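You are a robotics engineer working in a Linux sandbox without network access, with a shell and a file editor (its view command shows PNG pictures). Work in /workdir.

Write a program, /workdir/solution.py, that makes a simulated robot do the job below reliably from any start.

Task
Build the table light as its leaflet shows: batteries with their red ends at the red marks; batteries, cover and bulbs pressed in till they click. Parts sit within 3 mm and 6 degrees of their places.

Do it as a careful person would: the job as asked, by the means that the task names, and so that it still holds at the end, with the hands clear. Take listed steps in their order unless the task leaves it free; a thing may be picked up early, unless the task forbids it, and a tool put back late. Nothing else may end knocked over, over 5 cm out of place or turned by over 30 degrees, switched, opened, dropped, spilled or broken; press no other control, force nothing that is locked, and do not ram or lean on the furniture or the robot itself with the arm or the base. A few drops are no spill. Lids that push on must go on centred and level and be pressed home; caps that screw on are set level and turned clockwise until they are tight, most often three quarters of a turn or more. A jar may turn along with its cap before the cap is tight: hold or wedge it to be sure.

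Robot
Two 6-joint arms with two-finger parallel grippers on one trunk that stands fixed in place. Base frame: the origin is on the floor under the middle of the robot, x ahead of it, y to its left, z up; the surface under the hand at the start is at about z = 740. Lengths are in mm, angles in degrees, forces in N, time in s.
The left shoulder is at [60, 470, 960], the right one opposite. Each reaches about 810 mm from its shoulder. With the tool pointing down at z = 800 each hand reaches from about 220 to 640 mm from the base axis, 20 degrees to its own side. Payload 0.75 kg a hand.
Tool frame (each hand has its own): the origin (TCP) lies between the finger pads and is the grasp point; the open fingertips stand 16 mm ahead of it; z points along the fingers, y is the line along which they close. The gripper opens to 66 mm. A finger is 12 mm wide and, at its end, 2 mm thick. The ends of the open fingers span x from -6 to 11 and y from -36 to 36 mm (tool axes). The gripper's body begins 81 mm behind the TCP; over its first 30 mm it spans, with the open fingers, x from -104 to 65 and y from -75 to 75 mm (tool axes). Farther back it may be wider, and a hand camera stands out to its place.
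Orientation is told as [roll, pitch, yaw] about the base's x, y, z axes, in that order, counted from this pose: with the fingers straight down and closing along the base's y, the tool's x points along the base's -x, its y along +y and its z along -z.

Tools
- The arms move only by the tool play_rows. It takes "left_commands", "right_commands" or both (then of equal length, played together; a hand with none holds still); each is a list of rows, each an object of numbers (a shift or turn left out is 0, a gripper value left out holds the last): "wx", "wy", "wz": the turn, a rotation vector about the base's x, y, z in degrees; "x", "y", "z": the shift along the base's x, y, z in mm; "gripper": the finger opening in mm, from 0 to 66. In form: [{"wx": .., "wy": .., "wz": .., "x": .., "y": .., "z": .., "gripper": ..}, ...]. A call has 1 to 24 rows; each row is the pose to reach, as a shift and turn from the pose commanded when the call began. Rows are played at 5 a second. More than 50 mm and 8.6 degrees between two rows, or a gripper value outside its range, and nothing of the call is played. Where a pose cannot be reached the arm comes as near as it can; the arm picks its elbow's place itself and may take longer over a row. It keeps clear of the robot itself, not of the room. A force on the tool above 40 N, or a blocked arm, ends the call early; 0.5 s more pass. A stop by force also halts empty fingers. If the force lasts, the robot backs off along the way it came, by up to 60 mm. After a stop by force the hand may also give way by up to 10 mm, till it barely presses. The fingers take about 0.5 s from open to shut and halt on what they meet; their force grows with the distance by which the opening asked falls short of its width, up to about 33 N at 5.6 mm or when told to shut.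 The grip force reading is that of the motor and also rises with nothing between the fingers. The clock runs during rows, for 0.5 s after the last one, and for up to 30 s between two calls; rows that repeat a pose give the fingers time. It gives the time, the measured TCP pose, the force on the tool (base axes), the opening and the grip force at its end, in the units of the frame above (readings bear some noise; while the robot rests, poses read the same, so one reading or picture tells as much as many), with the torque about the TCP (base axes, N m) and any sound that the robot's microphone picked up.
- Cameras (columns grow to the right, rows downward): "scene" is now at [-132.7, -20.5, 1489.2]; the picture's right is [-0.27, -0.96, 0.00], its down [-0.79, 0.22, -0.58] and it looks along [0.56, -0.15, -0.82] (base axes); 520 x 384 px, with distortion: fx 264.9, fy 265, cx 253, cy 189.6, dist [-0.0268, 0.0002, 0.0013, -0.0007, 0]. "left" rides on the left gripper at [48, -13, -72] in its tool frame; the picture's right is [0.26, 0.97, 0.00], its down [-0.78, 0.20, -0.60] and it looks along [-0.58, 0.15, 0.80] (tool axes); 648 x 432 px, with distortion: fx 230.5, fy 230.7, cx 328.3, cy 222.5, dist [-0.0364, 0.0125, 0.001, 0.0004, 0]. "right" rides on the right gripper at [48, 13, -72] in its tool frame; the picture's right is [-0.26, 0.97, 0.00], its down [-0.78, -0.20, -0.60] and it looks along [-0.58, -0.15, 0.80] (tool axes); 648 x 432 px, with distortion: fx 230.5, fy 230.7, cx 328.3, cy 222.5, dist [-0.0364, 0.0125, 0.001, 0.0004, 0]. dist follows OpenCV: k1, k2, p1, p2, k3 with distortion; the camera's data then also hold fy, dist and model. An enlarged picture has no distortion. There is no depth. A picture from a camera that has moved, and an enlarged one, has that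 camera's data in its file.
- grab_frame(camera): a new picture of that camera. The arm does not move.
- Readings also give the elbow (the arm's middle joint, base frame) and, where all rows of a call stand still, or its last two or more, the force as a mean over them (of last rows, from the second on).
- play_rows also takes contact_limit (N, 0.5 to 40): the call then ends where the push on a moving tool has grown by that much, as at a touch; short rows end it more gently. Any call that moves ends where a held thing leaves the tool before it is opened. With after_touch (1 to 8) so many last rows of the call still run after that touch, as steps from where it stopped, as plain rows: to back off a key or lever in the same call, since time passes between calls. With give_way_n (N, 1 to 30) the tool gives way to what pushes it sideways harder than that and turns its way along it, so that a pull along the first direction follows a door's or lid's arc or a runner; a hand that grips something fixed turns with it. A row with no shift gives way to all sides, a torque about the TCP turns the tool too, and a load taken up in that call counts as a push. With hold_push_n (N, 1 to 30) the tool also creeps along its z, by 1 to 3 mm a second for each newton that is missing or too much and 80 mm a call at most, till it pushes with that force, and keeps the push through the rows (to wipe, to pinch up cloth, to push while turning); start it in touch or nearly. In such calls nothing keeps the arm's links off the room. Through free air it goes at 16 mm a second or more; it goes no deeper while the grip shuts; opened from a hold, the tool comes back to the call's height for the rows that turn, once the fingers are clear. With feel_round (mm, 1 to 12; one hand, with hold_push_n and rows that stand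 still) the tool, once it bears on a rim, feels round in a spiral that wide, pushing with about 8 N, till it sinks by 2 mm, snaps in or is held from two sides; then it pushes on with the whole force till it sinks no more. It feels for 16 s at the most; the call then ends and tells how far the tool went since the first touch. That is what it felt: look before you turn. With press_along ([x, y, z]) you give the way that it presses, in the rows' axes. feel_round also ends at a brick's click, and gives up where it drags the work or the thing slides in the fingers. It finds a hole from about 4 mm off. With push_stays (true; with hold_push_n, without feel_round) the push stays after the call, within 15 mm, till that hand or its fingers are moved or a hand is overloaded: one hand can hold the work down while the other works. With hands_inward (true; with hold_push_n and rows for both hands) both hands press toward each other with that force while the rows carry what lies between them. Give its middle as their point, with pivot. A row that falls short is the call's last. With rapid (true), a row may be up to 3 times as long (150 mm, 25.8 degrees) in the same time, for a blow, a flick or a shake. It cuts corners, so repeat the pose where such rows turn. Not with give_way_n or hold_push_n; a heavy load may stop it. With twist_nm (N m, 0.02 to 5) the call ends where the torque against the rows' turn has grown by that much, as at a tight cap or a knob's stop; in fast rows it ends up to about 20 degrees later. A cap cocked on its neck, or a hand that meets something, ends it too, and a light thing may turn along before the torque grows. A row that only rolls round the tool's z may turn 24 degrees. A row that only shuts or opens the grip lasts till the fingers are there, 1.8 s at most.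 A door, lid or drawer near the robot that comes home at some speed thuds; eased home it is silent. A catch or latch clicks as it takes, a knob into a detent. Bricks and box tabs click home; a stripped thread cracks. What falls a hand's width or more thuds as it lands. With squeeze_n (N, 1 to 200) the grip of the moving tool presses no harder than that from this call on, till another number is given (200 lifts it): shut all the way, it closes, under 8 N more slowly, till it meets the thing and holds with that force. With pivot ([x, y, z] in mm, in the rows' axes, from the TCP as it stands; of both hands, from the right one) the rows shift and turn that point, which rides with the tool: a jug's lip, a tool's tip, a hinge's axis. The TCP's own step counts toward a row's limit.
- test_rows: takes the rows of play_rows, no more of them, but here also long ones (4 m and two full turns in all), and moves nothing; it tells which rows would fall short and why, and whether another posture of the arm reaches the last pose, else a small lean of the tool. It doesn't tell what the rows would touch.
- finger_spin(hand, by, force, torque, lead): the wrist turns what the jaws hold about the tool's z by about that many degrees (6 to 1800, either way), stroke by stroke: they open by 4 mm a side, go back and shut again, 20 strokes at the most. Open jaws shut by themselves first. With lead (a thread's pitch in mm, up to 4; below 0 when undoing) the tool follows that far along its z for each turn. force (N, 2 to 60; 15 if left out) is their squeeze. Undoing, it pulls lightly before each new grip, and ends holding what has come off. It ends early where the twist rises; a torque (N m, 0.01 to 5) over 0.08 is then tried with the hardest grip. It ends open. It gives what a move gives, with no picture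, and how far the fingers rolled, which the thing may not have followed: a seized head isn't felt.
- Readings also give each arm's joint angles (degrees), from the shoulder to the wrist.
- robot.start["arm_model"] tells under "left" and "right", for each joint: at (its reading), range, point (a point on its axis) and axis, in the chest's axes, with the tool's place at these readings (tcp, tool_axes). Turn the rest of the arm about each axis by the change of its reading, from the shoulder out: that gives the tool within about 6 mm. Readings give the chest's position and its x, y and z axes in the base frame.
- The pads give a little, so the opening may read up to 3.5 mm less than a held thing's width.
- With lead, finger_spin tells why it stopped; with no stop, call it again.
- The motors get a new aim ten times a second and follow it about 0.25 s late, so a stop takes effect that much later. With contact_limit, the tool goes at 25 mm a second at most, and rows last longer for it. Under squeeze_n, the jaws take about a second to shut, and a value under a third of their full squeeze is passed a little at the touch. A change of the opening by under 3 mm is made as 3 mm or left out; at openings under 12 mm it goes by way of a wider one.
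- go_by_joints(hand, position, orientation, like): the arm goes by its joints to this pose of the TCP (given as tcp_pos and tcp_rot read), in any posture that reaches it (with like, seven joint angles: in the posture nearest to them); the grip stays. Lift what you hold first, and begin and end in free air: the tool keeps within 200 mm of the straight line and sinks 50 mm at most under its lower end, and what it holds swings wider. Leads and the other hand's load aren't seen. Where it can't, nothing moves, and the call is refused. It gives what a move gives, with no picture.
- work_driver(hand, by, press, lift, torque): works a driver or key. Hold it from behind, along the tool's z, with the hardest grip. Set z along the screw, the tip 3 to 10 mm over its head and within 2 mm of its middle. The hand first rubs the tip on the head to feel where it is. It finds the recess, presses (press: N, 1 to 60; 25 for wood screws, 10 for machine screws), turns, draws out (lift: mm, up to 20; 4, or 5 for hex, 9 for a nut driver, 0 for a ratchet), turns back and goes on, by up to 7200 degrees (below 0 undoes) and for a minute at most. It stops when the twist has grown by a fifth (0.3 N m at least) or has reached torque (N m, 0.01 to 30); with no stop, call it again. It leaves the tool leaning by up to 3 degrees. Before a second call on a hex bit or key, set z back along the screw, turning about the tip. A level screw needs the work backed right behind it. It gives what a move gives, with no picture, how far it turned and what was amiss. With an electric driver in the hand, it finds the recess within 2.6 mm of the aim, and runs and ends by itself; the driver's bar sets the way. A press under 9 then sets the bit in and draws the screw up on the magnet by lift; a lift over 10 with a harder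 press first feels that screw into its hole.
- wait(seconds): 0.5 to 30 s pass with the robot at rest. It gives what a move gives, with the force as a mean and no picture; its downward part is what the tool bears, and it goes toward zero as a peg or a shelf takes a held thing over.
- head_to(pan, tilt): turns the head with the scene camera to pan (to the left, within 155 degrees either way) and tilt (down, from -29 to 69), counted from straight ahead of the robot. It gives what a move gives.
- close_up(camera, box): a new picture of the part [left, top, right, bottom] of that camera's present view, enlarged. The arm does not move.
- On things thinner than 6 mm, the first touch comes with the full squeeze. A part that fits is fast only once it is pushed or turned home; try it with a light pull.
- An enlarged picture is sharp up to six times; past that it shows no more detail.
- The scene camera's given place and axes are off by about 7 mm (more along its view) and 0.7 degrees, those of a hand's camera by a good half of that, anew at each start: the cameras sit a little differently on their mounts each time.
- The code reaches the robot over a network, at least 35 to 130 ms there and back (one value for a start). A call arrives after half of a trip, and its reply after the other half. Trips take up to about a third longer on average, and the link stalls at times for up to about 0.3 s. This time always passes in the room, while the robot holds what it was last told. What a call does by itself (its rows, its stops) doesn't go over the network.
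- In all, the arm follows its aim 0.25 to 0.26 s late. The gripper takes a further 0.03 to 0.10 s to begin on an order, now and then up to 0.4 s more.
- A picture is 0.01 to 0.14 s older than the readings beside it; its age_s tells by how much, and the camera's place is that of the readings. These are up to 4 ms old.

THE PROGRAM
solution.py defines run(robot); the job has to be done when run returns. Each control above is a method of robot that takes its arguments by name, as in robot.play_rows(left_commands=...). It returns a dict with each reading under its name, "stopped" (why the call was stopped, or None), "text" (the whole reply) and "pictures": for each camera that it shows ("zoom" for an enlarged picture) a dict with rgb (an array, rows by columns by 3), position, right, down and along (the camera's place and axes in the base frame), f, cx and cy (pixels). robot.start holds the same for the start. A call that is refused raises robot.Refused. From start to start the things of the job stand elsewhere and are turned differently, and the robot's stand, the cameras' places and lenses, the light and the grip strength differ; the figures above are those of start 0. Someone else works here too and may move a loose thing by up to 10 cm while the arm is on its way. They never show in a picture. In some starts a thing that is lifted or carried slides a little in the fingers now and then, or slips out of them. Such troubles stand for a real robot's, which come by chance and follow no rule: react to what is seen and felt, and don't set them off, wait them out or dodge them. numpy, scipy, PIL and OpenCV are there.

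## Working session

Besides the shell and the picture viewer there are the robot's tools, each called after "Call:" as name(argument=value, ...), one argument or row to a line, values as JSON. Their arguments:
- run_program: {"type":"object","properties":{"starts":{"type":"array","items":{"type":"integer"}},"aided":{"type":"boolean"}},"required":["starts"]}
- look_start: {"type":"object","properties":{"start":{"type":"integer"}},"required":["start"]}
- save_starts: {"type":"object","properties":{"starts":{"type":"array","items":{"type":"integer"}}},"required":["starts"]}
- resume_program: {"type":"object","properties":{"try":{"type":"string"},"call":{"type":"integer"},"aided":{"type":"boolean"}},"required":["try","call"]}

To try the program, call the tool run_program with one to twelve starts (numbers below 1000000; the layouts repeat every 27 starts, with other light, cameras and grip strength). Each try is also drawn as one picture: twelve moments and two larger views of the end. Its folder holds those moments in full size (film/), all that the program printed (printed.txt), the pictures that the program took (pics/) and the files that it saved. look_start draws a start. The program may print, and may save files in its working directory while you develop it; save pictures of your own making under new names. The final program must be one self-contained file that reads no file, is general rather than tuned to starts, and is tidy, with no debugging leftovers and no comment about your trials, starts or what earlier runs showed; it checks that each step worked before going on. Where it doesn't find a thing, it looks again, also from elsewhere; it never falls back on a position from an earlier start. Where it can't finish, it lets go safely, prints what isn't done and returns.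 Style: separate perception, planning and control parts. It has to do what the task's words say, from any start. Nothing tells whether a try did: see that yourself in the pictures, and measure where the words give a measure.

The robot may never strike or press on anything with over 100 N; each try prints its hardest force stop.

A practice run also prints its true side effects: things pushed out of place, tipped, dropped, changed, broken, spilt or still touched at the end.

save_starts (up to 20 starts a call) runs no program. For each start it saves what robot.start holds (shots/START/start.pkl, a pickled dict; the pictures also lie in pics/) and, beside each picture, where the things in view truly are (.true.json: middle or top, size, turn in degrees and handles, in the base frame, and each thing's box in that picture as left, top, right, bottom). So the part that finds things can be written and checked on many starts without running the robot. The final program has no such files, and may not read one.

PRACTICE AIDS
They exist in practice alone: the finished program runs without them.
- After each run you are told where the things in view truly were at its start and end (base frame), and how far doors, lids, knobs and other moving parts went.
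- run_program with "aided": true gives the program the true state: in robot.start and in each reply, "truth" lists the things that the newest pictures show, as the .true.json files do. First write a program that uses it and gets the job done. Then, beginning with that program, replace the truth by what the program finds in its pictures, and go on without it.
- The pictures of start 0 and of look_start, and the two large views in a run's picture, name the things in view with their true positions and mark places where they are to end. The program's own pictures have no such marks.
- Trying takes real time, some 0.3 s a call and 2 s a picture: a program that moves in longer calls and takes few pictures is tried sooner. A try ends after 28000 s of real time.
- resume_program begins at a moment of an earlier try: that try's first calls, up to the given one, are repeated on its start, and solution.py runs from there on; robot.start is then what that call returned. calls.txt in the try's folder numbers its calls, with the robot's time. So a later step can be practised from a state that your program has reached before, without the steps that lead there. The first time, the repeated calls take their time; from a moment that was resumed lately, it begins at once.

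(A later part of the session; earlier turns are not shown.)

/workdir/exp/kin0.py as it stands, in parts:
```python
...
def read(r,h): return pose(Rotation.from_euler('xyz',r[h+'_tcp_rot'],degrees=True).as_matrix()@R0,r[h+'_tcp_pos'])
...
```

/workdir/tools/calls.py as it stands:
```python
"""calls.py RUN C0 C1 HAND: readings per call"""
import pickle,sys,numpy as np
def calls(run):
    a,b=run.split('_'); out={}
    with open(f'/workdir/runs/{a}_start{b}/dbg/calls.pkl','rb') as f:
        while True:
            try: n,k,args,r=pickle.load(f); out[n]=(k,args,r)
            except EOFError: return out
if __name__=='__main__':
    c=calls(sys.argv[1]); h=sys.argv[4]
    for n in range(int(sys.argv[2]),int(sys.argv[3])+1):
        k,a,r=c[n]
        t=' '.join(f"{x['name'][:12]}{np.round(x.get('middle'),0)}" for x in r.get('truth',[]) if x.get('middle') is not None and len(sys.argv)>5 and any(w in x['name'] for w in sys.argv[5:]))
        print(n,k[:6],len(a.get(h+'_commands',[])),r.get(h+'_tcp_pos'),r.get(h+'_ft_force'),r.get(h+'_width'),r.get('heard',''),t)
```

```bash
cd /workdir; cat src/n_scout.py; sed -n 1,150p src/i_find.py
```

```text
# ======================================================================================
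# Control, part 2: looking round the bench
# ======================================================================================

ROOF = block("roof", (150, 760), (-700, 700), (700, 882))
# Where a hand looks at its side of the bench: (x from the middle of the mat, distance, lean).
SIDE_STOPS = [(0, 330, 20), (110, 290, 30), (-130, 290, 30), (0, 300, 35)]
BASE_STOPS = [(260, 45), (230, 55)]
HEAD_POSES = [(0, 52), (-7, 47), (7, 57)]


class Crew:
    """Both arms and the cameras. One arm works at a time, while the other is parked."""

    def __init__(self, robot):
        self.calibration = Calibration()
        self.eyes = Eyes(robot, self.calibration)
        self.arms = [Arm(robot, hand, self.calibration) for hand in SIDE]

    def travel(self, arm, goal, things, opening=None):
        self.park(things, but=arm)
        way = route(arm, goal, things, max(arm.width, opening or 0), arm.load)
        arm.follow(way, opening, speed=90 if arm.load is None else 44, rest=3)
        note('~travel', hand=arm.hand, q=arm.q, goal=goal, lag=arm.aim - arm.q, slack=arm.slack)  #D

    def park(self, things, but=None):
        for arm in self.arms:
            goal, speed = (PARKED, 90) if arm.load is None else (READY, 44)
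            if arm is not but and np.abs(arm.q - goal).max() > 10:
                arm.follow(route(arm, goal, things, arm.width, arm.load), speed=speed)

    def back_off(self, arm):
        """After a stop, lifts the hand clear and makes sure of its aim again."""
        for _ in range(3):
            if arm.astray:
                with suppress(Trouble):
                    arm.follow([raised(arm, arm.q, np.clip(TABLE_Z + 190 - arm.tool[2, 3], 25, 110))], speed=20)
                    arm.reset_to(raised(arm, arm.q, 8))

    def retire(self, arm, bench):
        """Parks an arm; what it still holds is set down on its mat first."""
        self.back_off(arm)
        if arm.load is not None:
            mat = bench.tray if arm.hand == "left" else bench.mat
            load = apply(arm.tool, arm.load)
            above = shifted(arm.tool, apply(mat.T, (-90, -115, 60)) - (*load.mean(axis=0)[:2], load[:, 2].min()))
            self.travel(arm, arm.posture_for(above), bench.obstacles())
            arm.glide(shifted(above, -50 * UP), 8)
            arm.set_opening(FULL_OPENING)
            arm.load = None
        self.park(bench.obstacles(), but=next(other for other in self.arms if other is not arm))


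class Scout:
    """Finds out what is where."""

    def __init__(self, crew):
        self.crew, self.calibration, self.eyes = crew, crew.calibration, crew.eyes
        self.bench, self.marks, self.views = None, [], []

    def survey(self):
        """Maps the bench, calibrates the arms on it and reads the leaflet; gives the leaflet's steps."""
        for arm in self.crew.arms:
            arm.reset_to(PARKED)
        steps = None
        for pan, tilt in HEAD_POSES:
            self.eyes.aim_head(pan, tilt)
            if self.bench is None:
                self._map_bench()
            if self.bench is not None:
                steps = self._read_leaflet()
            if steps:
                break
        else:
            raise Trouble("the base, the mats or the leaflet cannot be made out")
        self.bench.seats = [seat for step in steps for seat in step]
        self._tour(self.crew.arms, calibrating=True)
        self.marks = []
        self._search()
        Search(self.bench, self.views[:1]).find_clutter()
        return steps

    def _map_bench(self):
        view = self.eyes.overview()
        found = [find_base(view, BASE)]
        if found[0][0] is None:
            return
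        y, aside = found[0][0].T[1, 3], np.arange(190, 350, 60)
        found += [find_mat(view, "tray", TRAY, y + aside), find_mat(view, "mat", MAT, y - aside)]
        wide = self.eyes.from_head([(x, y, z) for x, z in ((590, TABLE_Z), (900, 1020)) for y in (-420, 400)])
        leaflet, leaflet_fit = find_leaflet(wide)
        note('wide', wide, [leaflet] if leaflet else [])  #D
        if leaflet is None or any(thing is None for thing, _ in found):
            return
        for thing, fit in found:
            self.calibration.add_landmark(thing.name, thing.T)
            self.calibration.sight(view, thing.name, fit)
        self.calibration.solve()
        self.marks, self.views = [thing for thing, _ in found], [view]
        self.bench = Bench(*self.marks, leaflet)
        self.leaflet_seen = (wide, inv(wide.T) @ leaflet_fit.T)

    def _read_leaflet(self):
        wide, seen = self.leaflet_seen
        leaflet = self.bench.leaflet
        leaflet.T = self.calibration.camera(wide.source) @ seen
        view = self.eyes.from_head(apply(leaflet.T, [(0, y, z) for y in (-215, 215) for z in (-5, 300)]))
        leaflet.T = track(leaflet, [view], (), spread(4, 4, 4, 0.5, 0.5, 1)).T
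        self.leaflet_seen = (view, inv(view.T) @ leaflet.T)
        reading = read_leaflet(view, leaflet)
        note('leaflet', view, [leaflet], reading=reading)  #D
        return reading and building_steps(*reading)

    def _side_of(self, arm):
        """The mat on an arm's side, and spots all over the ground where parts of that side may be."""
        bench, more = self.bench, self.bench.outskirts
        mat, ys = (bench.tray, (-240, 201 + more)) if arm.hand == "left" else (bench.mat, (-160 - more, 201))
        return mat, apply(mat.T, [(x, y, 10) for x in range(-200, 201, 40) for y in range(*ys, 40)])

    def _cover(self, views, spots):
        """How well the views show each spot; each steep view adds 1."""
        return sum((view.shows(spots) * np.clip((unit(view.eye - spots)[:, 2] - 0.6) / 0.3, 0, 1)
                    for view in views if view.source[0] != "scene"), np.zeros(len(spots)))

    def _tour(self, arms, calibrating=False):
        for arm in arms:
            mat = self._side_of(arm)[0]
            for k, (x, distance, lean) in enumerate(SIDE_STOPS):
                self.look_at(arm, apply(mat.T, (x, 0, 15)), distance, lean, mat, calibrating)
                if calibrating and k == 0:
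                    self._sight_fingers(arm, mat)
                if calibrating and k % 2 == 0:
                    self.look_at(arm, self.bench.base.centre, *BASE_STOPS[k // 2], self.bench.base, True)

    def _sight_fingers(self, arm, mat):
        """Finds where the hand's camera sits, by how its fingers show against the bright mat."""
        ends = [(x, y, z) for x in (-15, 18) for y in (-52, 52) for z in (-14, 20)]
        q = np.vstack([self._viewpoints(arm, apply(mat.T, (x, y, 0)), 235, 40)
                       for x in (-70, 0, 70) for y in (-60, 60)])
        eyes = (arm.tool_at(q) @ arm.mount)[:, None, :3, 3]
        rays = apply(arm.tool_at(q), JAWS.marks[::10, :3]) - eyes
        behind = eyes + rays * (eyes[..., 2:] - TABLE_Z) / np.maximum(-rays[..., 2:], 1)
        costs = outside_by(np.abs(apply(inv(mat.T), behind)[..., :2]) - (150, 105)).clip(0).mean(axis=1)
        views = []
        for _ in range(4):
            best = q[(costs + np.abs(q - arm.q).max(axis=1) / 40).argmin()]
            costs += 25 * np.exp(-np.abs(q - best).max(axis=1) / 30)
            self.crew.travel(arm, best, self.ceiling, FULL_OPENING)
            views.append(self.eyes.from_hand(arm, apply(arm.tool, ends)))
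            fit = find_fingers(views, arm.said_mount)
            note('fingers', views[-1], share=fit.share, n=fit.count, off=twist_between(np.eye(4), fit.T))  #D
            if fit.share > 0.98 - 0.04 * len(views) and len(views) > 1:
                break
        self.calibration.sight_fingers(arm.hand, arm.said_mount, fit)

    @property
    def ceiling(self):
        """What a hand keeps clear of while it looks round."""
        return [ROOF, TRUNK, Thing("leaflet", LEAFLET, self.bench.leaflet.T, berth=25.0)]

    def _viewpoints(self, arm, target, distance, lean):
        q = np.vstack([viewpoints(arm, target, distance * k, lean) for k in (1, 1.25)])
        return q[arm_gaps(arm, q, FULL_OPENING, self.ceiling).min(axis=1) > 0] if len(q) else q

    def look_at(self, arm, target, distance, lean, mark=None, calibrating=False):
        """Takes a view of the target from above; None if the arm finds no place for that."""
        bench, calibration = self.bench, self.calibration
        q = self._viewpoints(arm, target, distance, lean)
        if not len(q):
            return None
        spots = apply(mark.T, mark.corners) if mark is bench.base else self._side_of(arm)[1]
        spots = spots if mark else target + 50 * directions(20) * [1, 1, 0.3]
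        eyes = (arm.tool_at(q) @ arm.mount)[:, None, :3, 3]
        cover = in_sight(arm, q, spots, FULL_OPENING) * np.clip((unit(eyes - spots)[..., 2] - 0.6) / 0.3, 0, 1)
        score = (3 if mark is bench.base else 20) * (cover * 0.3 ** self._cover(self.views, spots)).mean(axis=1)
        score -= np.abs(q - arm.q).max(axis=1) / 100
        if calibrating:
            score += [calibration.gain((arm.hand, each, forward(arm.hand, each) @ arm.said_mount), target, mark.name)
                      for each in q]
        self.crew.travel(arm, q[score.argmax()], self.ceiling, FULL_OPENING)
        shown = spots[in_sight(arm, arm.q[None], spots, FULL_OPENING)[0]]
        view = self.eyes.from_hand(arm, np.vstack([target, shown]), 0.55)
        sighted = [self._sight(view, thing) for thing in sorted(self.marks, key=lambda thing: thing is not mark)]
        note('tour', view, self.marks, hand=arm.hand, q=arm.q.round(), ok=sighted)  #D
        if any(sighted) or not calibrating:
            self.views.append(view)
        return view

    def _sight(self, view, mark):
        """Betters the calibration by a landmark, if the view shows enough of it."""
        calibration = self.calibration
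        if len(visible_edges(view, mark.shape, mark.T)) < 50 or view.scale(mark.centre) < 0.7:
            return False
        doubt = 2 * calibration.doubt(view.source, mark.centre, mark.name)
        fit = align(mark, [view], (), doubt + spread(3, 3, 3, 1, 1, 1), 2, track(mark, [view], (), doubt).T)
        if fit.share < 0.6 or fit.count < 50:
            return False
        calibration.sight(view, mark.name, fit)
        calibration.solve()
        for thing in self.marks:
            thing.T = calibration.landmark(thing.name)
        for each in (view, *self.views):
            each.T = calibration.camera(each.source)
        leaflet_view, seen = self.leaflet_seen
        self.bench.leaflet.T = calibration.camera(leaflet_view.source) @ seen
        return True

    def _search(self, rounds=3):
        """Finds the loose parts in the views, and looks again where some are missing or doubtful."""
        bench, checked = self.bench, []
        for more in range(rounds, -1, -1):
            bench.parts = [part for part in bench.parts if part not in bench.loose or part.credit > TRUSTED
                           or not self._cover(self.views, part.centre[None])[0]]
            search = Search(bench, self.views)
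            if "cover" in bench.missing():
                search.find_cover()
            for kind in sorted(KINDS.values(), key=lambda kind: -kind.stencils[0].shape.radius):
                if kind.name in bench.missing():
                    search.find(kind, bench.missing()[kind.name])
            for part in bench.loose:
                bench.settle(part)
            doubtful = [part.centre for part in bench.loose if part.credit <= TRUSTED
                        and all(np.linalg.norm(part.centre - point) > 25 for point in checked)]
            note('search', missing=bench.missing(), doubtful=' '.join(f'{p.name[:6]}{p.centre[:2].round()}{p.credit:.2f}' for p in bench.loose if p.credit <= .55))  #D
            if not more or not (doubtful or bench.missing()):
                break
            for point in doubtful[:3]:
                checked.append(point)
                self._look_closer(point)
            for arm in self._arms_for(bench.missing()):
                self._look_further(self._side_of(arm)[1], 2 + bench.outskirts // 120)

    def _look_further(self, spots, count):
        """Takes so many views of where the spots have been seen least."""
        nearby, untried = np.linalg.norm(spots[:, None] - spots, axis=2) < 70, np.ones(len(spots), bool)
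        while count and untried.any():
            i = (untried * (nearby @ (untried * 0.2 ** self._cover(self.views, spots)))).argmax()
            untried &= ~nearby[i]
            count -= self._look_closer(spots[i]) is not None

    def _arms_for(self, names):
        hands = {"right" if name == "cover" or "shade" in name else "left" for name in names}
        return [arm for arm in self.crew.arms if arm.hand in hands]

    def _look_closer(self, point):
        """A view of the point from the nearer empty hand that can take one, or None."""
        arms = sorted(self.crew.arms, key=lambda arm: np.linalg.norm(SHOULDER[arm.hand] - point))
        return next(filter(None, (self.look_at(arm, point, 230, 45) for arm in arms if arm.load is None)), None)

    def finds(self, part):
        """Whether a closer look shows the part about where it is on the map."""
        view = self._look_closer(part.centre)
        return view is not None and gauge_loose(part, view, self.bench)

    def seek(self, lost):
        """Seeks a part that is not where it was: round there first, then all over the bench."""
        bench, known = self.bench, self.bench.loose
        self.views = [self._find_fixtures()]
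        bench.forget(lost)
        self._check_seats(self.views[0])
        if lost.name in bench.missing():
            self._look_closer(np.r_[lost.centre[:2], TABLE_Z + 15])
            self._search(rounds=1)
        if lost.name in bench.missing() or any(part.credit <= TRUSTED for part in bench.loose if part not in known):
            self.take_stock()
        for part in bench.loose:
            if part.shape is lost.shape and np.linalg.norm(part.centre - lost.centre) < 12:
                part.credit, part.refusals = FOUND_AGAIN, lost.refusals

    def take_stock(self):
        """Forgets the loose parts, and finds everything afresh. While some are missing, each time
        the search goes farther out; a heap in which a part turns up was a wrong guess."""
        bench = self.bench
        self.views = [self._find_fixtures()]
        bench.parts = bench.riders
        self._check_seats(self.views[0])
        if bench.outskirts:
            bench.backdrop = Painting(self.views[0], *bench.swatches(), [bench.base]).bare_wood()
        self._tour(self._arms_for(bench.missing()))
        self._search()
        bench.outskirts = min(bench.outskirts + 120 * bool(bench.missing()), 240)
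        for part in bench.loose:
            if part.credit > TRUSTED:
                bench.clutter = [heap for heap in bench.clutter if heap.distance(part.centre[None])[0] > 0]

    def look_over(self):
        """Finds the base and the mats again, and checks what is on the base."""
        self._check_seats(self._find_fixtures())

    def _find_fixtures(self):
        """Brings the base and the mats on the map to where an overview shows them; gives that."""
        bench = self.bench
        self.crew.park(bench.obstacles())
        for pan, tilt in HEAD_POSES:
            self.eyes.aim_head(pan, tilt)
            view = self.eyes.overview()
            fit = refind_base(view, Joined([bench.base, *bench.riders]), bench.base.T)
            note('base', view, [Thing('base', Joined([bench.base, *bench.riders]), fit.T)], share=fit.share, place=flat_place(fit.T)) if fit else None  #D
            if fit:
                bench.move_base(on_table(view, fit.T))
                for mat in (bench.tray, bench.mat):
                    fit = refind_mat(view, mat)
                    note('mat', name=mat.name, share=fit and fit.share, d=fit and flat_place(on_table(view, fit.T)) - flat_place(mat.T)) if not fit or np.linalg.norm(twist_between(mat.T, on_table(view, fit.T))) > 1.5 else None  #D
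                    if fit:
                        bench.move_mat(mat, on_table(view, fit.T))
                return view
        raise Trouble("the base cannot be found")

    def _check_seats(self, view):
        """Puts the map right where a lost part stands in a seat or a rack, or where one has left its seat."""
        bench = self.bench
        for seat in bench.seats:
            if not seat.part and seat.name in set(bench.missing()) & set(KINDS) and not (seat.on and not seat.on.part):
                part = Thing(seat.name, seat.shape, shifted(bench.base.T @ seat.T, 2 * seat.clicks * UP))
                if stands_there(part, view, bench):
                    bench.parts.append(part)
                    if not seat.clicks:
                        bench.seat(part, seat)
        for hole in SMALL_RACK_HOLES:
            part = Thing("bulb", BULB, pose(p=apply(bench.tray.T, hole) - PIN * UP))
            if "bulb" in bench.missing() and bench.has_room_for(part) and stands_there(part, view, bench):
                bench.parts.append(part)
        for seat in reversed(bench.seats):
            if seat.part and not seat.clicks:
                fit = gauge_seated(seat.part, view, bench)
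                note('check', name=seat.name, share=fit.share, n=fit.count) if fit.share < .65 else None  #D
                if fit.count > 45 and fit.share < 0.4 and not self.finds(seat.part):
                    print(f"A {seat.name} has left its place.")
                    bench.forget(seat.part)
        bench.move_base(bench.base.T)


# ======================================================================================
# Perception, part 5: finding the things
# ======================================================================================

ROW_SLOPE = 0.2  # how the row of lights sinks toward the right in the leaflet's drawing
FOUND_AGAIN, SURE, TRUSTED, LIKELY = 2.0, 0.65, 0.47, 0.28  # grades of a part's credit
ON_TABLE = spread(15, 15, 10, 1.0, 1.0, 4)
RANGE_ERRORS = (0.0, -0.02, 0.02)  # shares by which a thing may look farther from the scene camera than it is


class Blob:
    """A patch of a picture, laid out on the level plane at height z."""

    def __init__(self, view, outline, z):
        flat = view.at_height(outline, z)[:, :2].astype(np.float32)
        (x, y), sides, turn = cv2.minAreaRect(flat)
        self.centre, self.area = np.array([x, y, z]), cv2.contourArea(flat)
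        self.length, self.width = max(sides), min(sides)
        self.yaw = turn if sides[0] >= sides[1] else turn + 90
        self.outline, self.pixel = outline, outline.mean(axis=0)


def blobs(view, mask, z):
    outlines, family = cv2.findContours(mask.astype(np.uint8), cv2.RETR_CCOMP, cv2.CHAIN_APPROX_NONE)
    found = [Blob(view, outline[:, 0].astype(float), z) for i, outline in enumerate(outlines)
             if len(outline) > 10 and family[0, i, 3] < 0]
    return [blob for blob in found if on_bench(blob.centre)]


def on_bench(point):
    return 150 < point[0] < 800 and abs(point[1]) < 720


def tidy_mask(mask, close, erase):
    """The mask with gaps of so many pixels closed, and then specks of so many erased."""
    mask = mask.astype(np.uint8)
    for operation, size in ((cv2.MORPH_CLOSE, close), (cv2.MORPH_OPEN, erase)):
        size = 2 * int(size / 2) + 1
        mask = cv2.morphologyEx(mask, operation, cv2.getStructuringElement(cv2.MORPH_ELLIPSE, (size, size)))
    return mask


def on_table(view, T):
    """The level pose on the table that the view shows where it shows T."""
    return flat_pose(*view.at_height(view.project(T[:3, 3]), TABLE_Z)[:2], flat_place(T)[2])


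def best_fit(view, name, shape, poses, radius, keep=3, lean=np.eye(4)):
    """The thing on the table that fits the view best, from a number of rough poses, with its fit."""
    thing = Thing(name, shape, np.eye(4))
    slid = sorted((slide_pose(view, thing, T @ lean, (), radius, 4.0) for T in poses), key=lambda s: -s[0])
    fits = []
    for farther in RANGE_ERRORS:
        for _, T in slid[:keep]:
            T = on_table(view, T) @ lean
            thing.T = shifted(T, farther * (apply(T, thing.middle) - view.eye))
            fits.append(track(thing, [view], (), ON_TABLE))
        if any(fit.share > 0.75 and fit.count > 60 for fit in fits):
            break
    fit = max(fits, key=lambda fit: fit.share * min(fit.count, 100), default=None)
    if fit is None or fit.share < 0.55:
        return None, None
    thing.T = flat_pose(*flat_place(fit.T)) @ lean
    return thing, fit


def find_base(view, shape):
    """The base, from the black battery holder on it."""
    grey = view.blurred().max(axis=2)
    bench = [(x, y, TABLE_Z) for x in range(320, 600, 20) for y in range(-300, 300, 20)]
    level = np.median(sample(grey, view.project(bench)[None]))
    holders = [blob for share in (0.3, 0.42)
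               for blob in blobs(view, tidy_mask(grey < share * level, 7, 5), TABLE_Z + 37)
               if 85 < blob.length < 150 and blob.width < 50]
    poses = [flat_pose(*blob.centre[:2], blob.yaw + turn) @ pose(p=(0, -HOLDER_Y, 0))
             for blob in holders for turn in (0, 180)]
    return best_fit(view, "base", shape, poses, 16)


def refind_base(view, shape, T):
    """The fit of the base near the pose T where it was, else anywhere; None if it does not show."""
    x, y, yaw = flat_place(T)
    searches = [lambda: best_fit(view, "base", shape, [flat_pose(x, y, yaw + turn) for turn in (0, -7, 7)], 30, 2),
                lambda: find_base(view, shape),
                lambda: best_fit(view, "base", shape, [flat_pose(x + dx, y + dy, yaw + turn) for dx in (-50, 50)
                                                       for dy in (-50, 50) for turn in (-18, -9, 0, 9, 18)], 70)]
    fits = []
    for search in searches:
        fits += filter(None, search()[1:])
        if any(fit.share > 0.7 for fit in fits):
            break
    return max(fits, key=lambda fit: fit.share, default=None)


def refind_mat(view, mat):
    """The fit of a mat round where it was; None if it does not show."""
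    x, y, yaw = flat_place(mat.T)
    return best_fit(view, mat.name, mat.shape, [flat_pose(x, y, yaw + turn) for turn in (0, -8, 8)], 110, 1)[1]


def find_mat(view, name, shape, ys):
    poses = [flat_pose(x, y, 0) for x in range(370, 620, 60) for y in ys]
    return best_fit(view, name, shape, poses, 45, keep=4)


def find_leaflet(view):
    poses = [flat_pose(x, y, yaw) for x in range(600, 830, 70) for y in range(-300, 260, 60) for yaw in (-5, 5)]
    return best_fit(view, "leaflet", LEAFLET, poses, 50, keep=4, lean=LEAFLET_LEAN)


def read_leaflet(view, leaflet):
    """The shades' colours and the stems' lengths along the base's x, from the leaflet's picture of
    the finished light; None if that does not show."""
    across, up = np.meshgrid(np.arange(0, -105, -0.5), np.arange(10, 135, 0.5))
    points = apply(leaflet.T, np.stack([0 * up, across, up], axis=-1).reshape(-1, 3))
    paper = points[::97]
    painting = Painting(view, paper, np.full(paper.shape, 0.9), [leaflet])
    likely, found = PAINT_TABLE[painting.codes_at(points)].reshape(*up.shape, -1), []
    for colour in SHADES:
        count, _, sizes, middles = cv2.connectedComponentsWithStats(
            tidy_mask(likely[..., PAINT[colour]] > 0.5, 5, 9))
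        if count < 2:
            return None
        found.append((*middles[1 + sizes[1:, cv2.CC_STAT_AREA].argmax()] / 2, colour))
    along, height, colours = zip(*sorted(found))
    if np.abs(np.diff(along) / np.mean(np.diff(along)) - 1).max() > 0.35:
        return None
    ranks = np.argsort(np.argsort(np.array(height) + ROW_SLOPE * np.array(along)))
    return colours, [KIT_STEMS[rank] for rank in ranks]


def find_fingers(views, said_mount):
    """The fit of a hand's open fingers, in its tool frame with the camera where it is said to be."""
    own = [View(view.rgb, view.f, view.centre, said_mount) for view in views]
    jaws = Thing("jaws", JAWS, np.eye(4))
    J = lever(said_mount[:3, 3], jaws.centre) @ block_diag(said_mount[:3, :3], said_mount[:3, :3])
    doubt = J @ spread(3.5, 3.5, 6, 0.4, 0.4, 0.4) @ J.T
    starts = [slide_pose(view, jaws, pose(p=depth * said_mount[:3, 2]), (), 10, 0.8)
              for view in own for depth in range(-15, 16, 3)]
    starts.sort(key=lambda start: -start[0])
    return max((align(jaws, own, (), doubt, 2.0, start) for _, start in starts[:5]), key=lambda fit: fit.share)


def on_axis(origin, axis):
    """A pose at the origin whose z is the axis."""
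    return pose(rot(turn_between(UP, axis)), origin)
```

```bash
cd /workdir; python3 tools/calls.py 043_219 140 332 right cover base batter | awk 'length($0)>75' | cut -c1-230 | awk 'NR%2==0' | head -50; python3 - <<'E'
exec(open('/workdir/tools/calls.py').read().split("if __name__")[0])
c=calls('043_219')
for n in (156,187,199,313,360):
    for m in range(n,n-8,-1):
        t=c[m][2].get('truth')
        if t:
            print(m,[{k:v for k,v in x.items() if k!='box'} for x in t if any(w in x['name'] for w in('cover','batter','base'))]); break
E
```

```text
156 [{'name': 'table light base', 'centre': [500.0, 15.0, 761.0], 'size': [250.0, 110.0, 42.0], 'yaw': -174.0, 'tilt': 0, 'foot_top_z': [740.0, 782.0]}]
187 [{'name': 'table light base', 'centre': [500.0, 15.0, 761.0], 'size': [250.0, 110.0, 42.0], 'yaw': -174.0, 'tilt': 0, 'foot_top_z': [740.0, 782.0]}]
199 [{'name': 'table light base', 'centre': [500.0, 15.0, 761.0], 'size': [250.0, 110.0, 42.0], 'yaw': -174.0, 'tilt': 0, 'foot_top_z': [740.0, 782.0]}]
313 [{'name': 'table light base', 'centre': [498.0, 14.0, 761.0], 'size': [250.0, 110.0, 42.0], 'yaw': -174.0, 'tilt': 0, 'foot_top_z': [740.0, 782.0]}]
360 [{'name': 'table light base', 'centre': [498.0, 14.0, 761.0], 'size': [250.0, 110.0, 42.0], 'yaw': -174.0, 'tilt': 0, 'foot_top_z': [740.0, 782.0]}]
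```

```bash
cd /workdir; cat src/c_things.py src/i_world.py src/i_gauge.py
```

```text
# ======================================================================================
# The kit, as measured on the things themselves (mm, each in its own frame)
# ======================================================================================

TABLE_Z = 740.0
MAT_TOP = 8.0
MAT_TINT = (-0.9, -0.1, 1.0)
WOOD_TINT = (0.9, 0.1, -1.0)

BOARD_TOP = 30.0
HOLES = [np.array([50.0 * i, 28.0, BOARD_TOP]) for i in range(-2, 3)]
HOLDER_Y = -27.0
BAYS = [np.array([x, HOLDER_Y, 39.4]) for x in (-28.45, 28.45)]
BATTERY_WITH_NUB = 50.2
RED_MARKS = [np.array([x, HOLDER_Y, 42.0]) for x in (-1.5, 55.4)]
PEG = 18.0
PIN = 8.0
KIT_STEMS = (60.0, 60.0, 80.0, 80.0, 100.0)
DISH_BELOW_TOP = 15.0
RACK_HOLES = [np.array([x, y, 27.0]) for x, y in
              ((-115, -72), (-115, 0), (-115, 72), (-50, -36), (-50, 36))]
SMALL_RACK_HOLES = [np.array([30.0, 44.0 * i, 17.0]) for i in range(-2, 3)]


def base_shape(covered):
    boxes = [((-125, 125), (-55, 55), (0, BOARD_TOP), ANY, 6, False)]
    marks = [circle_edges(hole, 9.2, BRASS, 24) for hole in HOLES]
    marks += [circle_edges(hole - 0.1 * UP, 6.3, DARK, 24) for hole in HOLES]
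    if covered:
        bounds = COVER.bounds[0] + [[0], [HOLDER_Y], [BOARD_TOP]]
        return Blocks(boxes + [(*bounds, DARK, 2.5, True)], marks)
    across = (HOLDER_Y - 10.65, HOLDER_Y + 10.65)
    cheeks = [(xs, across, (32.4, 38.9)) for xs in ((-56, -41.8), (-15.3, 15.3), (41.8, 56))]
    walls = [(xs, across, (32.4, 41.5)) for xs in ((-56.85, -53.9), (-3, 3), (53.9, 56.85))]
    boxes += [((-60, 60), (HOLDER_Y - 11, HOLDER_Y + 11), (BOARD_TOP, 32.4), DARK, 2.5, True)]
    boxes += [(*bounds, DARK, 2.5, False) for bounds in cheeks + walls]
    marks += [outline_edges((x - 1.5, x + 1.5), (y - 7.1, y + 7.1), z, TINT["red"], 2)
              for x, y, z in RED_MARKS]
    return Blocks(boxes, marks)


def tray_shape():
    """The mat that carries the two racks and the battery cradles."""
    boxes = [((-170, 170), (-125, 125), (0, MAT_TOP), MAT_TINT, 8, False),
             ((-140, -25), (-105, 105), (MAT_TOP, 27), WOOD_TINT, 6, True),
             ((15, 45), (-105, 105), (MAT_TOP, 17), WOOD_TINT, 6, True)]
    marks = [circle_edges(hole, 6.6, DARK, 16) for hole in RACK_HOLES]
    marks += [circle_edges(hole, 3.6, DARK, 14) for hole in SMALL_RACK_HOLES]
    cradles = [((88, 112), (y - 2.5, y + 2.5), (MAT_TOP, 19)) for y in (-66, -34, 34, 66)]
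    return Blocks(boxes, marks, cradles)


def stem_shape(length):
    top = length
    return Turned([([(0, 4.3), (1.8, 5.8), (PEG, 5.8)], BRASS),
                   ([(PEG, 7.4), (top - 18, 7.4)], BRASS),
                   ([(top - 18, 19.5), (top - 15, 19.5)], ANY),
                   ([(top - 15, 15.4), (top - 10.9, 15.4), (top - 8.1, 13.2)], DARK),
                   ([(top - 8.1, 7.0), (top, 7.0)], DARK)],
                  [(top - 0.1, 3.8, DARK, (1, 0))], step=1.8)


def shade_shape(colour):
    return Turned([([(0, 18.75), (40, 18.75)], TINT[colour])], [(39.9, 15.9, DARK, (1, 0))], step=2.2,
                  solids=[Tube(40, 18.75, 15.9)])


COVER = Blocks([((-63.5, 63.5), (-14.5, 14.5), (0, 21.2), DARK, 2.0, True)])
BASE = base_shape(covered=False)
COVERED_BASE = base_shape(covered=True)
TRAY = tray_shape()
MAT = Blocks([((-170, 170), (-125, 125), (0, MAT_TOP), MAT_TINT, 8, False)])
LEAFLET = Blocks([((0, 3), (-214, 214), (0, 303), MAT_TINT, 10, True)])
LEAFLET_LEAN = pose(rot((0, 30, 0)))
STEMS = {length: stem_shape(length) for length in sorted(set(KIT_STEMS))}
SHADES = {colour: shade_shape(colour) for colour in TINT}
BULB = Turned([([(0, 1.9), (1.5, 3.0), (PIN, 3.0)], ANY),
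               ([(PIN, 6.35), (17.2, 6.35)], DARK),
               ([(17.2, 6.0), (21.1, 7.52), (28.1, 7.52), (34, 5.55), (37.9, 2.55), (39.1, 0.4)], ANY)],
              step=1.0)
BATTERY = Turned([([(0, 7.0), (35.55, 7.0)], TINT["blue"]), ([(35.55, 7.0), (48.75, 7.0)], TINT["red"])],
                 [(35.55, 7.0, (0.8, 0.0, -0.8), (0, -1))], step=1.2)


# ======================================================================================
# The bench as it is known
# ======================================================================================

MOST_REFUSALS = 2  # after so many, a part is left in a seat though it does not click


class Seat:
    """A part's place on the base. Coming down, the part meets its guide at entry mm above it and
    may meet other things from clear mm on; it sits on the base, or on the part in another seat.
    Seats of a higher rank are tried first."""

    def __init__(self, name, shape, T, entry, clear=None, clicks=False, on=None, tolerance=0.45, rank=0):
        self.name, self.shape, self.T, self.clicks, self.on, self.rank = name, shape, T, clicks, on, rank
        self.entry, self.clear, self.tolerance = entry, clear or entry, tolerance
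        self.part, self.mute = None, False  # what is in it, and whether that failed to click


def building_steps(colours, lengths):
    """The leaflet's steps in their order, each a list of seats."""
    batteries = [Seat("battery", BATTERY, on_axis(bay - (BATTERY_WITH_NUB / 2, 0, 0), (1, 0, 0)), 9.0, clicks=True)
                 for bay in BAYS]
    cover = Seat("cover", COVER, pose(p=(0, HOLDER_Y, BOARD_TOP)), 12.0, clear=17.0, clicks=True)
    stems = [Seat("stem", STEMS[length], pose(p=hole - PEG * UP), PEG) for hole, length in zip(HOLES, lengths)]
    tops = [shifted(stem.T, stem.shape.length * UP) for stem in stems]
    bulbs = [Seat("bulb", BULB, shifted(top, -PIN * UP), PIN, clicks=True, on=stem, rank=stem.shape.length)
             for top, stem in zip(tops, stems)]
    shades = [Seat(colour + " shade", SHADES[colour], shifted(top, (1 - DISH_BELOW_TOP) * UP), 6.0,
                   clear=DISH_BELOW_TOP + BULB.length - PIN, on=stem, tolerance=0.9)
              for colour, top, stem in zip(colours, tops, stems)]
    return [batteries, [cover], stems, bulbs, shades]


class Bench:
    """What is known to be where."""

    def __init__(self, base, tray, mat, leaflet):
        self.base, self.tray, self.mat, self.leaflet = base, tray, mat, leaflet
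        self.parts, self.clutter, self.seats = [], [], []
        self.outskirts = 0  # how much farther out than usual parts are sought, on either side
        self.backdrop = np.zeros((0, 3))  # bare points of the table that reach that far out

    @property
    def loose(self):
        return [part for part in self.parts if not self.is_seated(part)]

    @property
    def riders(self):
        return [part for part in self.parts if self.is_seated(part)]

    def is_seated(self, part):
        return any(seat.part is part for seat in self.seats)

    def free_seats(self, part):
        return [seat for seat in self.seats if seat.part is None and seat.shape is part.shape]

    def seats_for(self, part):
        """The free seats in which the part is to be tried next."""
        turns = {seat: (part.refusals[seat.rank], -seat.rank) for seat in self.free_seats(part)}
        return [seat for seat in turns if turns[seat] == min(turns.values())]

    def has_choice(self, part, seat):
        """Whether a seat of another rank is free in which the part has not been tried."""
        return any(other.rank != seat.rank and not part.refusals[other.rank] for other in self.free_seats(part))

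    def rule_out(self, part, seat):
        """Puts the seat, and all of its rank or a lower one, last for the part."""
        for other in self.free_seats(part):
            if other.rank <= seat.rank:
                part.refusals[other.rank] = MOST_REFUSALS

    def move_base(self, T):
        self.base.T = flat_pose(*flat_place(T))
        for seat in self.seats:
            if seat.part:
                seat.part.T = self.base.T @ seat.T

    def move_mat(self, mat, T):
        """Moves a mat, and with it the parts that lie on it."""
        for part in self.loose:
            if mat.distance(np.r_[part.centre[:2], TABLE_Z + MAT_TOP / 2][None])[0] <= 0:
                part.T = T @ inv(mat.T) @ part.T
        mat.T = T

    def seat(self, part, seat, mute=False):
        seat.part, seat.mute, part.T = part, mute, self.base.T @ seat.T
        if seat.name == "cover":
            self.base.shape = COVERED_BASE
            self.parts = self.loose

    def forget(self, part):
        self.parts = [other for other in self.parts if other is not part]
        for seat in self.seats:
            if seat.part is part:
                seat.part = None

    def settle(self, part, eye=None):
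        """Sets a part that is seen just over or under what it rests on onto that. Where it was seen
        from an eye, half of the gap is blamed on the range; gives the rest."""
        corners = apply(part.T, part.corners)
        over = (corners[:, 2] - self.floor(corners)).min()
        over = over / 2 if abs(over) < 5 else 0.0
        sight = UP if eye is None else unit(eye - part.centre)
        part.T = shifted(part.T, -over * (UP + sight / max(sight[2], 0.6)))
        return over

    def missing(self):
        """How many parts of each kind are needed and not known."""
        names = [seat.name for seat in self.seats if seat.part is None]
        loose = [part.name for part in self.loose]
        return {name: names.count(name) - loose.count(name) for name in names
                if names.count(name) > loose.count(name)}

    def needs(self, shape):
        """Whether more seats wait for parts of the shape than such parts are known."""
        return (sum(seat.part is None and seat.shape is shape for seat in self.seats)
                > sum(part.shape is shape for part in self.loose))

    def is_far_out(self, points):
        """Whether points lie well to the side of both mats."""
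        return (points[..., 1] < self.mat.centre[1] - 170) | (points[..., 1] > self.tray.centre[1] + 170)

    def has_room_for(self, part):
        """Whether a round part could have got to its place, and no known part is there."""
        axis = apply(part.T, np.linspace(0.2, 0.8, 5)[:, None] * part.shape.length * UP)
        beyond = max(self.mat.centre[1] - 260 - part.centre[1], part.centre[1] - self.tray.centre[1] - 320)
        return (beyond < self.outskirts and on_bench(part.centre)
                and all(other.distance(axis).min() > 2 for other in self.parts))

    def sight_blockers(self, but=None):
        return [thing for thing in (self.base, self.tray, *self.parts) if thing is not but]

    def obstacles(self, but=None):
        return [TABLE, TRUNK, self.mat, self.leaflet, *self.clutter, *self.sight_blockers(but)]

    def floor(self, points):
        """The height of the table, or of the mat, rack or base on it, at each point."""
        height = np.zeros(points.shape[:-1])
        for thing in (self.mat, self.tray, self.base):
            local = apply(inv(thing.T), points)[..., :2]
            for xs, ys, zs in thing.shape.bounds:
                over = np.all((local > (xs[0], ys[0])) & (local < (xs[1], ys[1])), axis=-1)
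                height = np.maximum(height, over * zs[1])
        return TABLE_Z + height

    def swatches(self):
        """Points all over the bench, and the colours that they have when they are bare."""
        lo, hi = self.mat.centre - 170, self.tray.centre + 170
        points = np.array([(x, y, 0.0) for x in np.arange(lo[0], hi[0], 12) for y in np.arange(lo[1], hi[1], 12)])
        points = np.vstack([points, self.backdrop[self.is_far_out(self.backdrop)]])
        points[:, 2] = self.floor(points)
        known = {0: PAINTS["wood"][0], MAT_TOP: PAINTS["mat"][0], BOARD_TOP: PAINTS["walnut"][0]}
        colours = np.array([known.get(z - TABLE_Z, (1.05, 0.87, 0.62)) for z in points[:, 2]])
        return points, colours


# ======================================================================================
# Perception, part 6: measuring a known thing from close by
# ======================================================================================

GRIP_PLAY = spread(2.5, 0.5, 2.5, 3, 9, 2)  # how a part may sit between the pads, in the tool's axes


def likeness_of(part, view, bench):
    """How well a part's colours show in the view where it is believed to be; 1 is usual."""
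    if part.name not in KINDS:
        return 1.0
    kind = KINDS[part.name]
    stencil = next(stencil for stencil in kind.stencils if stencil.shape is part.shape)
    painting = Painting(view, *bench.swatches(), (bench.tray, bench.base, bench.leaflet))
    for other in bench.parts:
        if other is not part and view.depth(other.centre) < view.depth(part.centre):
            painting.blank(other)
    return stencil.likeness([painting], part.T[None, :3, 3], part.T[None, :3, 2])[0] / kind.usual


def gauge_loose(part, view, bench, lenient=False):
    """Sets a part's pose by a close view, and tells whether it is there."""
    others, before, doubt = bench.sight_blockers(but=part), part.T, spread(4, 4, 2, 6, 6, 6)
    fits = [track(part, [view], others, doubt), align(part, [view], others, doubt, 4.0)]
    if part.name in KINDS:
        fits = [refit(Thing(part.name, part.shape, fit.T), [view], others, spread(2, 2, 1.5, 5, 5, 5)) for fit in fits]
    fit = fits[fits[1].share * min(fits[1].count, 40) > (fits[0].share + 0.05) * min(fits[0].count, 40)]
    part.T = fit.T
    likeness = likeness_of(part, view, bench)
    note('loose', view, [part], others, share=fit.share, n=fit.count, like=likeness)  #D
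    shown = fit.share > 0.45 and likeness * fit.share > 0.3 or fit.count > 70 and fit.share > 0.6
    if fit.count > 15 and (shown or lenient and fit.share > 0.35):
        return True
    part.T = before
    return False


def likelier_stem(stem, view, bench):
    """A stem of another length that fits the view clearly better than this lying one, or None."""
    def merit(rival):
        fit = align(rival, [view], bench.sight_blockers(but=stem), spread(1, 1, 1, 2, 2, 2), 1.5)
        return fit.count * (2 * fit.share - 1) + 15 * (rival.shape is stem.shape)

    best = max((Thing("stem", shape, stem.T @ pose(p=(stem.shape.length - length) * UP))
                for length, shape in STEMS.items()), key=merit)
    return None if best.shape is stem.shape else best


def gauge_held(part, view, tool, others, play=GRIP_PLAY):
    """The fit of a part that is believed to sit between the pads of the tool."""
    pads = apply(tool, (PAD_X, 0, 10))
    J = lever(pads, part.centre) @ block_diag(tool[:3, :3], tool[:3, :3])
    doubt, best = J @ play @ J.T, None
    for swing in (0, -14, 14, -30, 30):
        start = twist_pose(np.r_[0, 0, 0, swing * tool[:3, 1]], pads) @ part.T
        for reach in (3.0, 7.0):
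            fit = align(part, [view], others, doubt, reach, start)
            best = fit if best is None or fit.share > best.share + 0.03 else best
            if best.share > 0.78:
                return best
    return best


def gauge_guide(guide, view, others):
    """The fit of the thing that a part is to go on or into."""
    sway = 1.5 if guide.name == "stem" else 0.6
    doubt = spread(4, 4, 2.5, sway, sway, 2)
    fits = [align(guide, [view], others, 1.5 * doubt, 1.5, rough.T)
            for rough in (align(guide, [view], others, doubt, 4.0), track(guide, [view], others, doubt))]
    return max(fits, key=lambda fit: fit.share * min(fit.count, 40))


def gauge_ground(part, view, bench):
    """Shifts the mats and the base on the map to how a close view shows them beside a part."""
    for thing in (bench.tray, bench.mat, bench.base):
        if thing.distance(part.centre[None])[0] < 40:
            fit = align(thing, [view], bench.sight_blockers(but=thing), spread(2, 2, 0.5, 0.1, 0.1, 0.3), 3.5)
            shift = twist_between(thing.T, fit.T, part.centre)[:3] * [1, 1, 0]
            note('ground', name=thing.name, share=fit.share, n=fit.count, shift=shift) if np.linalg.norm(shift) > 2 else None  #D
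            if fit.count > 7 and fit.share > 0.8:
                thing.T = shifted(thing.T, shift)
    bench.move_base(bench.base.T)


def gauge_seated(part, view, bench):
    """The fit of a part that may be in its seat, in a view in which the base has been found."""
    return align(part, [view], bench.sight_blockers(but=part), spread(1.5, 1.5, 1.5, 1, 1, 1), 3.0)


def stands_there(part, view, bench):
    """Whether a view in which the base and the mats have been found shows the part at its pose."""
    fit = gauge_seated(part, view, bench)
    note('checkfree', name=part.name, share=fit.share, n=fit.count) if fit.share > .4 else None  #D
    return fit.count > 45 and fit.share > 0.62 and likeness_of(part, view, bench) > 0.3


def like(shape, T, near):
    """Of the poses in which a part looks as it does at T, the one closest to near."""
    if isinstance(shape, Turned):
        return pose(rot(turn_between(near[:3, 2], T[:3, 2])) @ near[:3, :3], T[:3, 3])
    return T if T[:3, 0] @ near[:3, 0] > 0 else T @ pose(about(2, 180.0))
```

```bash
cd /workdir; W=750 RAW=1 python3 tools/show.py 043_219 135 147 170 173; python3 - <<'E'
exec(open('/workdir/tools/calls.py').read().split("if __name__")[0])
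c=calls('043_219')
last=None
for n in sorted(c):
    t=c[n][2].get('truth')
    if t:
        s=[(x['name'][:7],x['centre'],x.get('tilt'),x.get('yaw'),x.get('foot_top_z')) for x in t if any(w in x['name'] for w in('cover','batter'))]
        if s and s!=last: print(n,s); last=s
E
```

```text
(no output)
```

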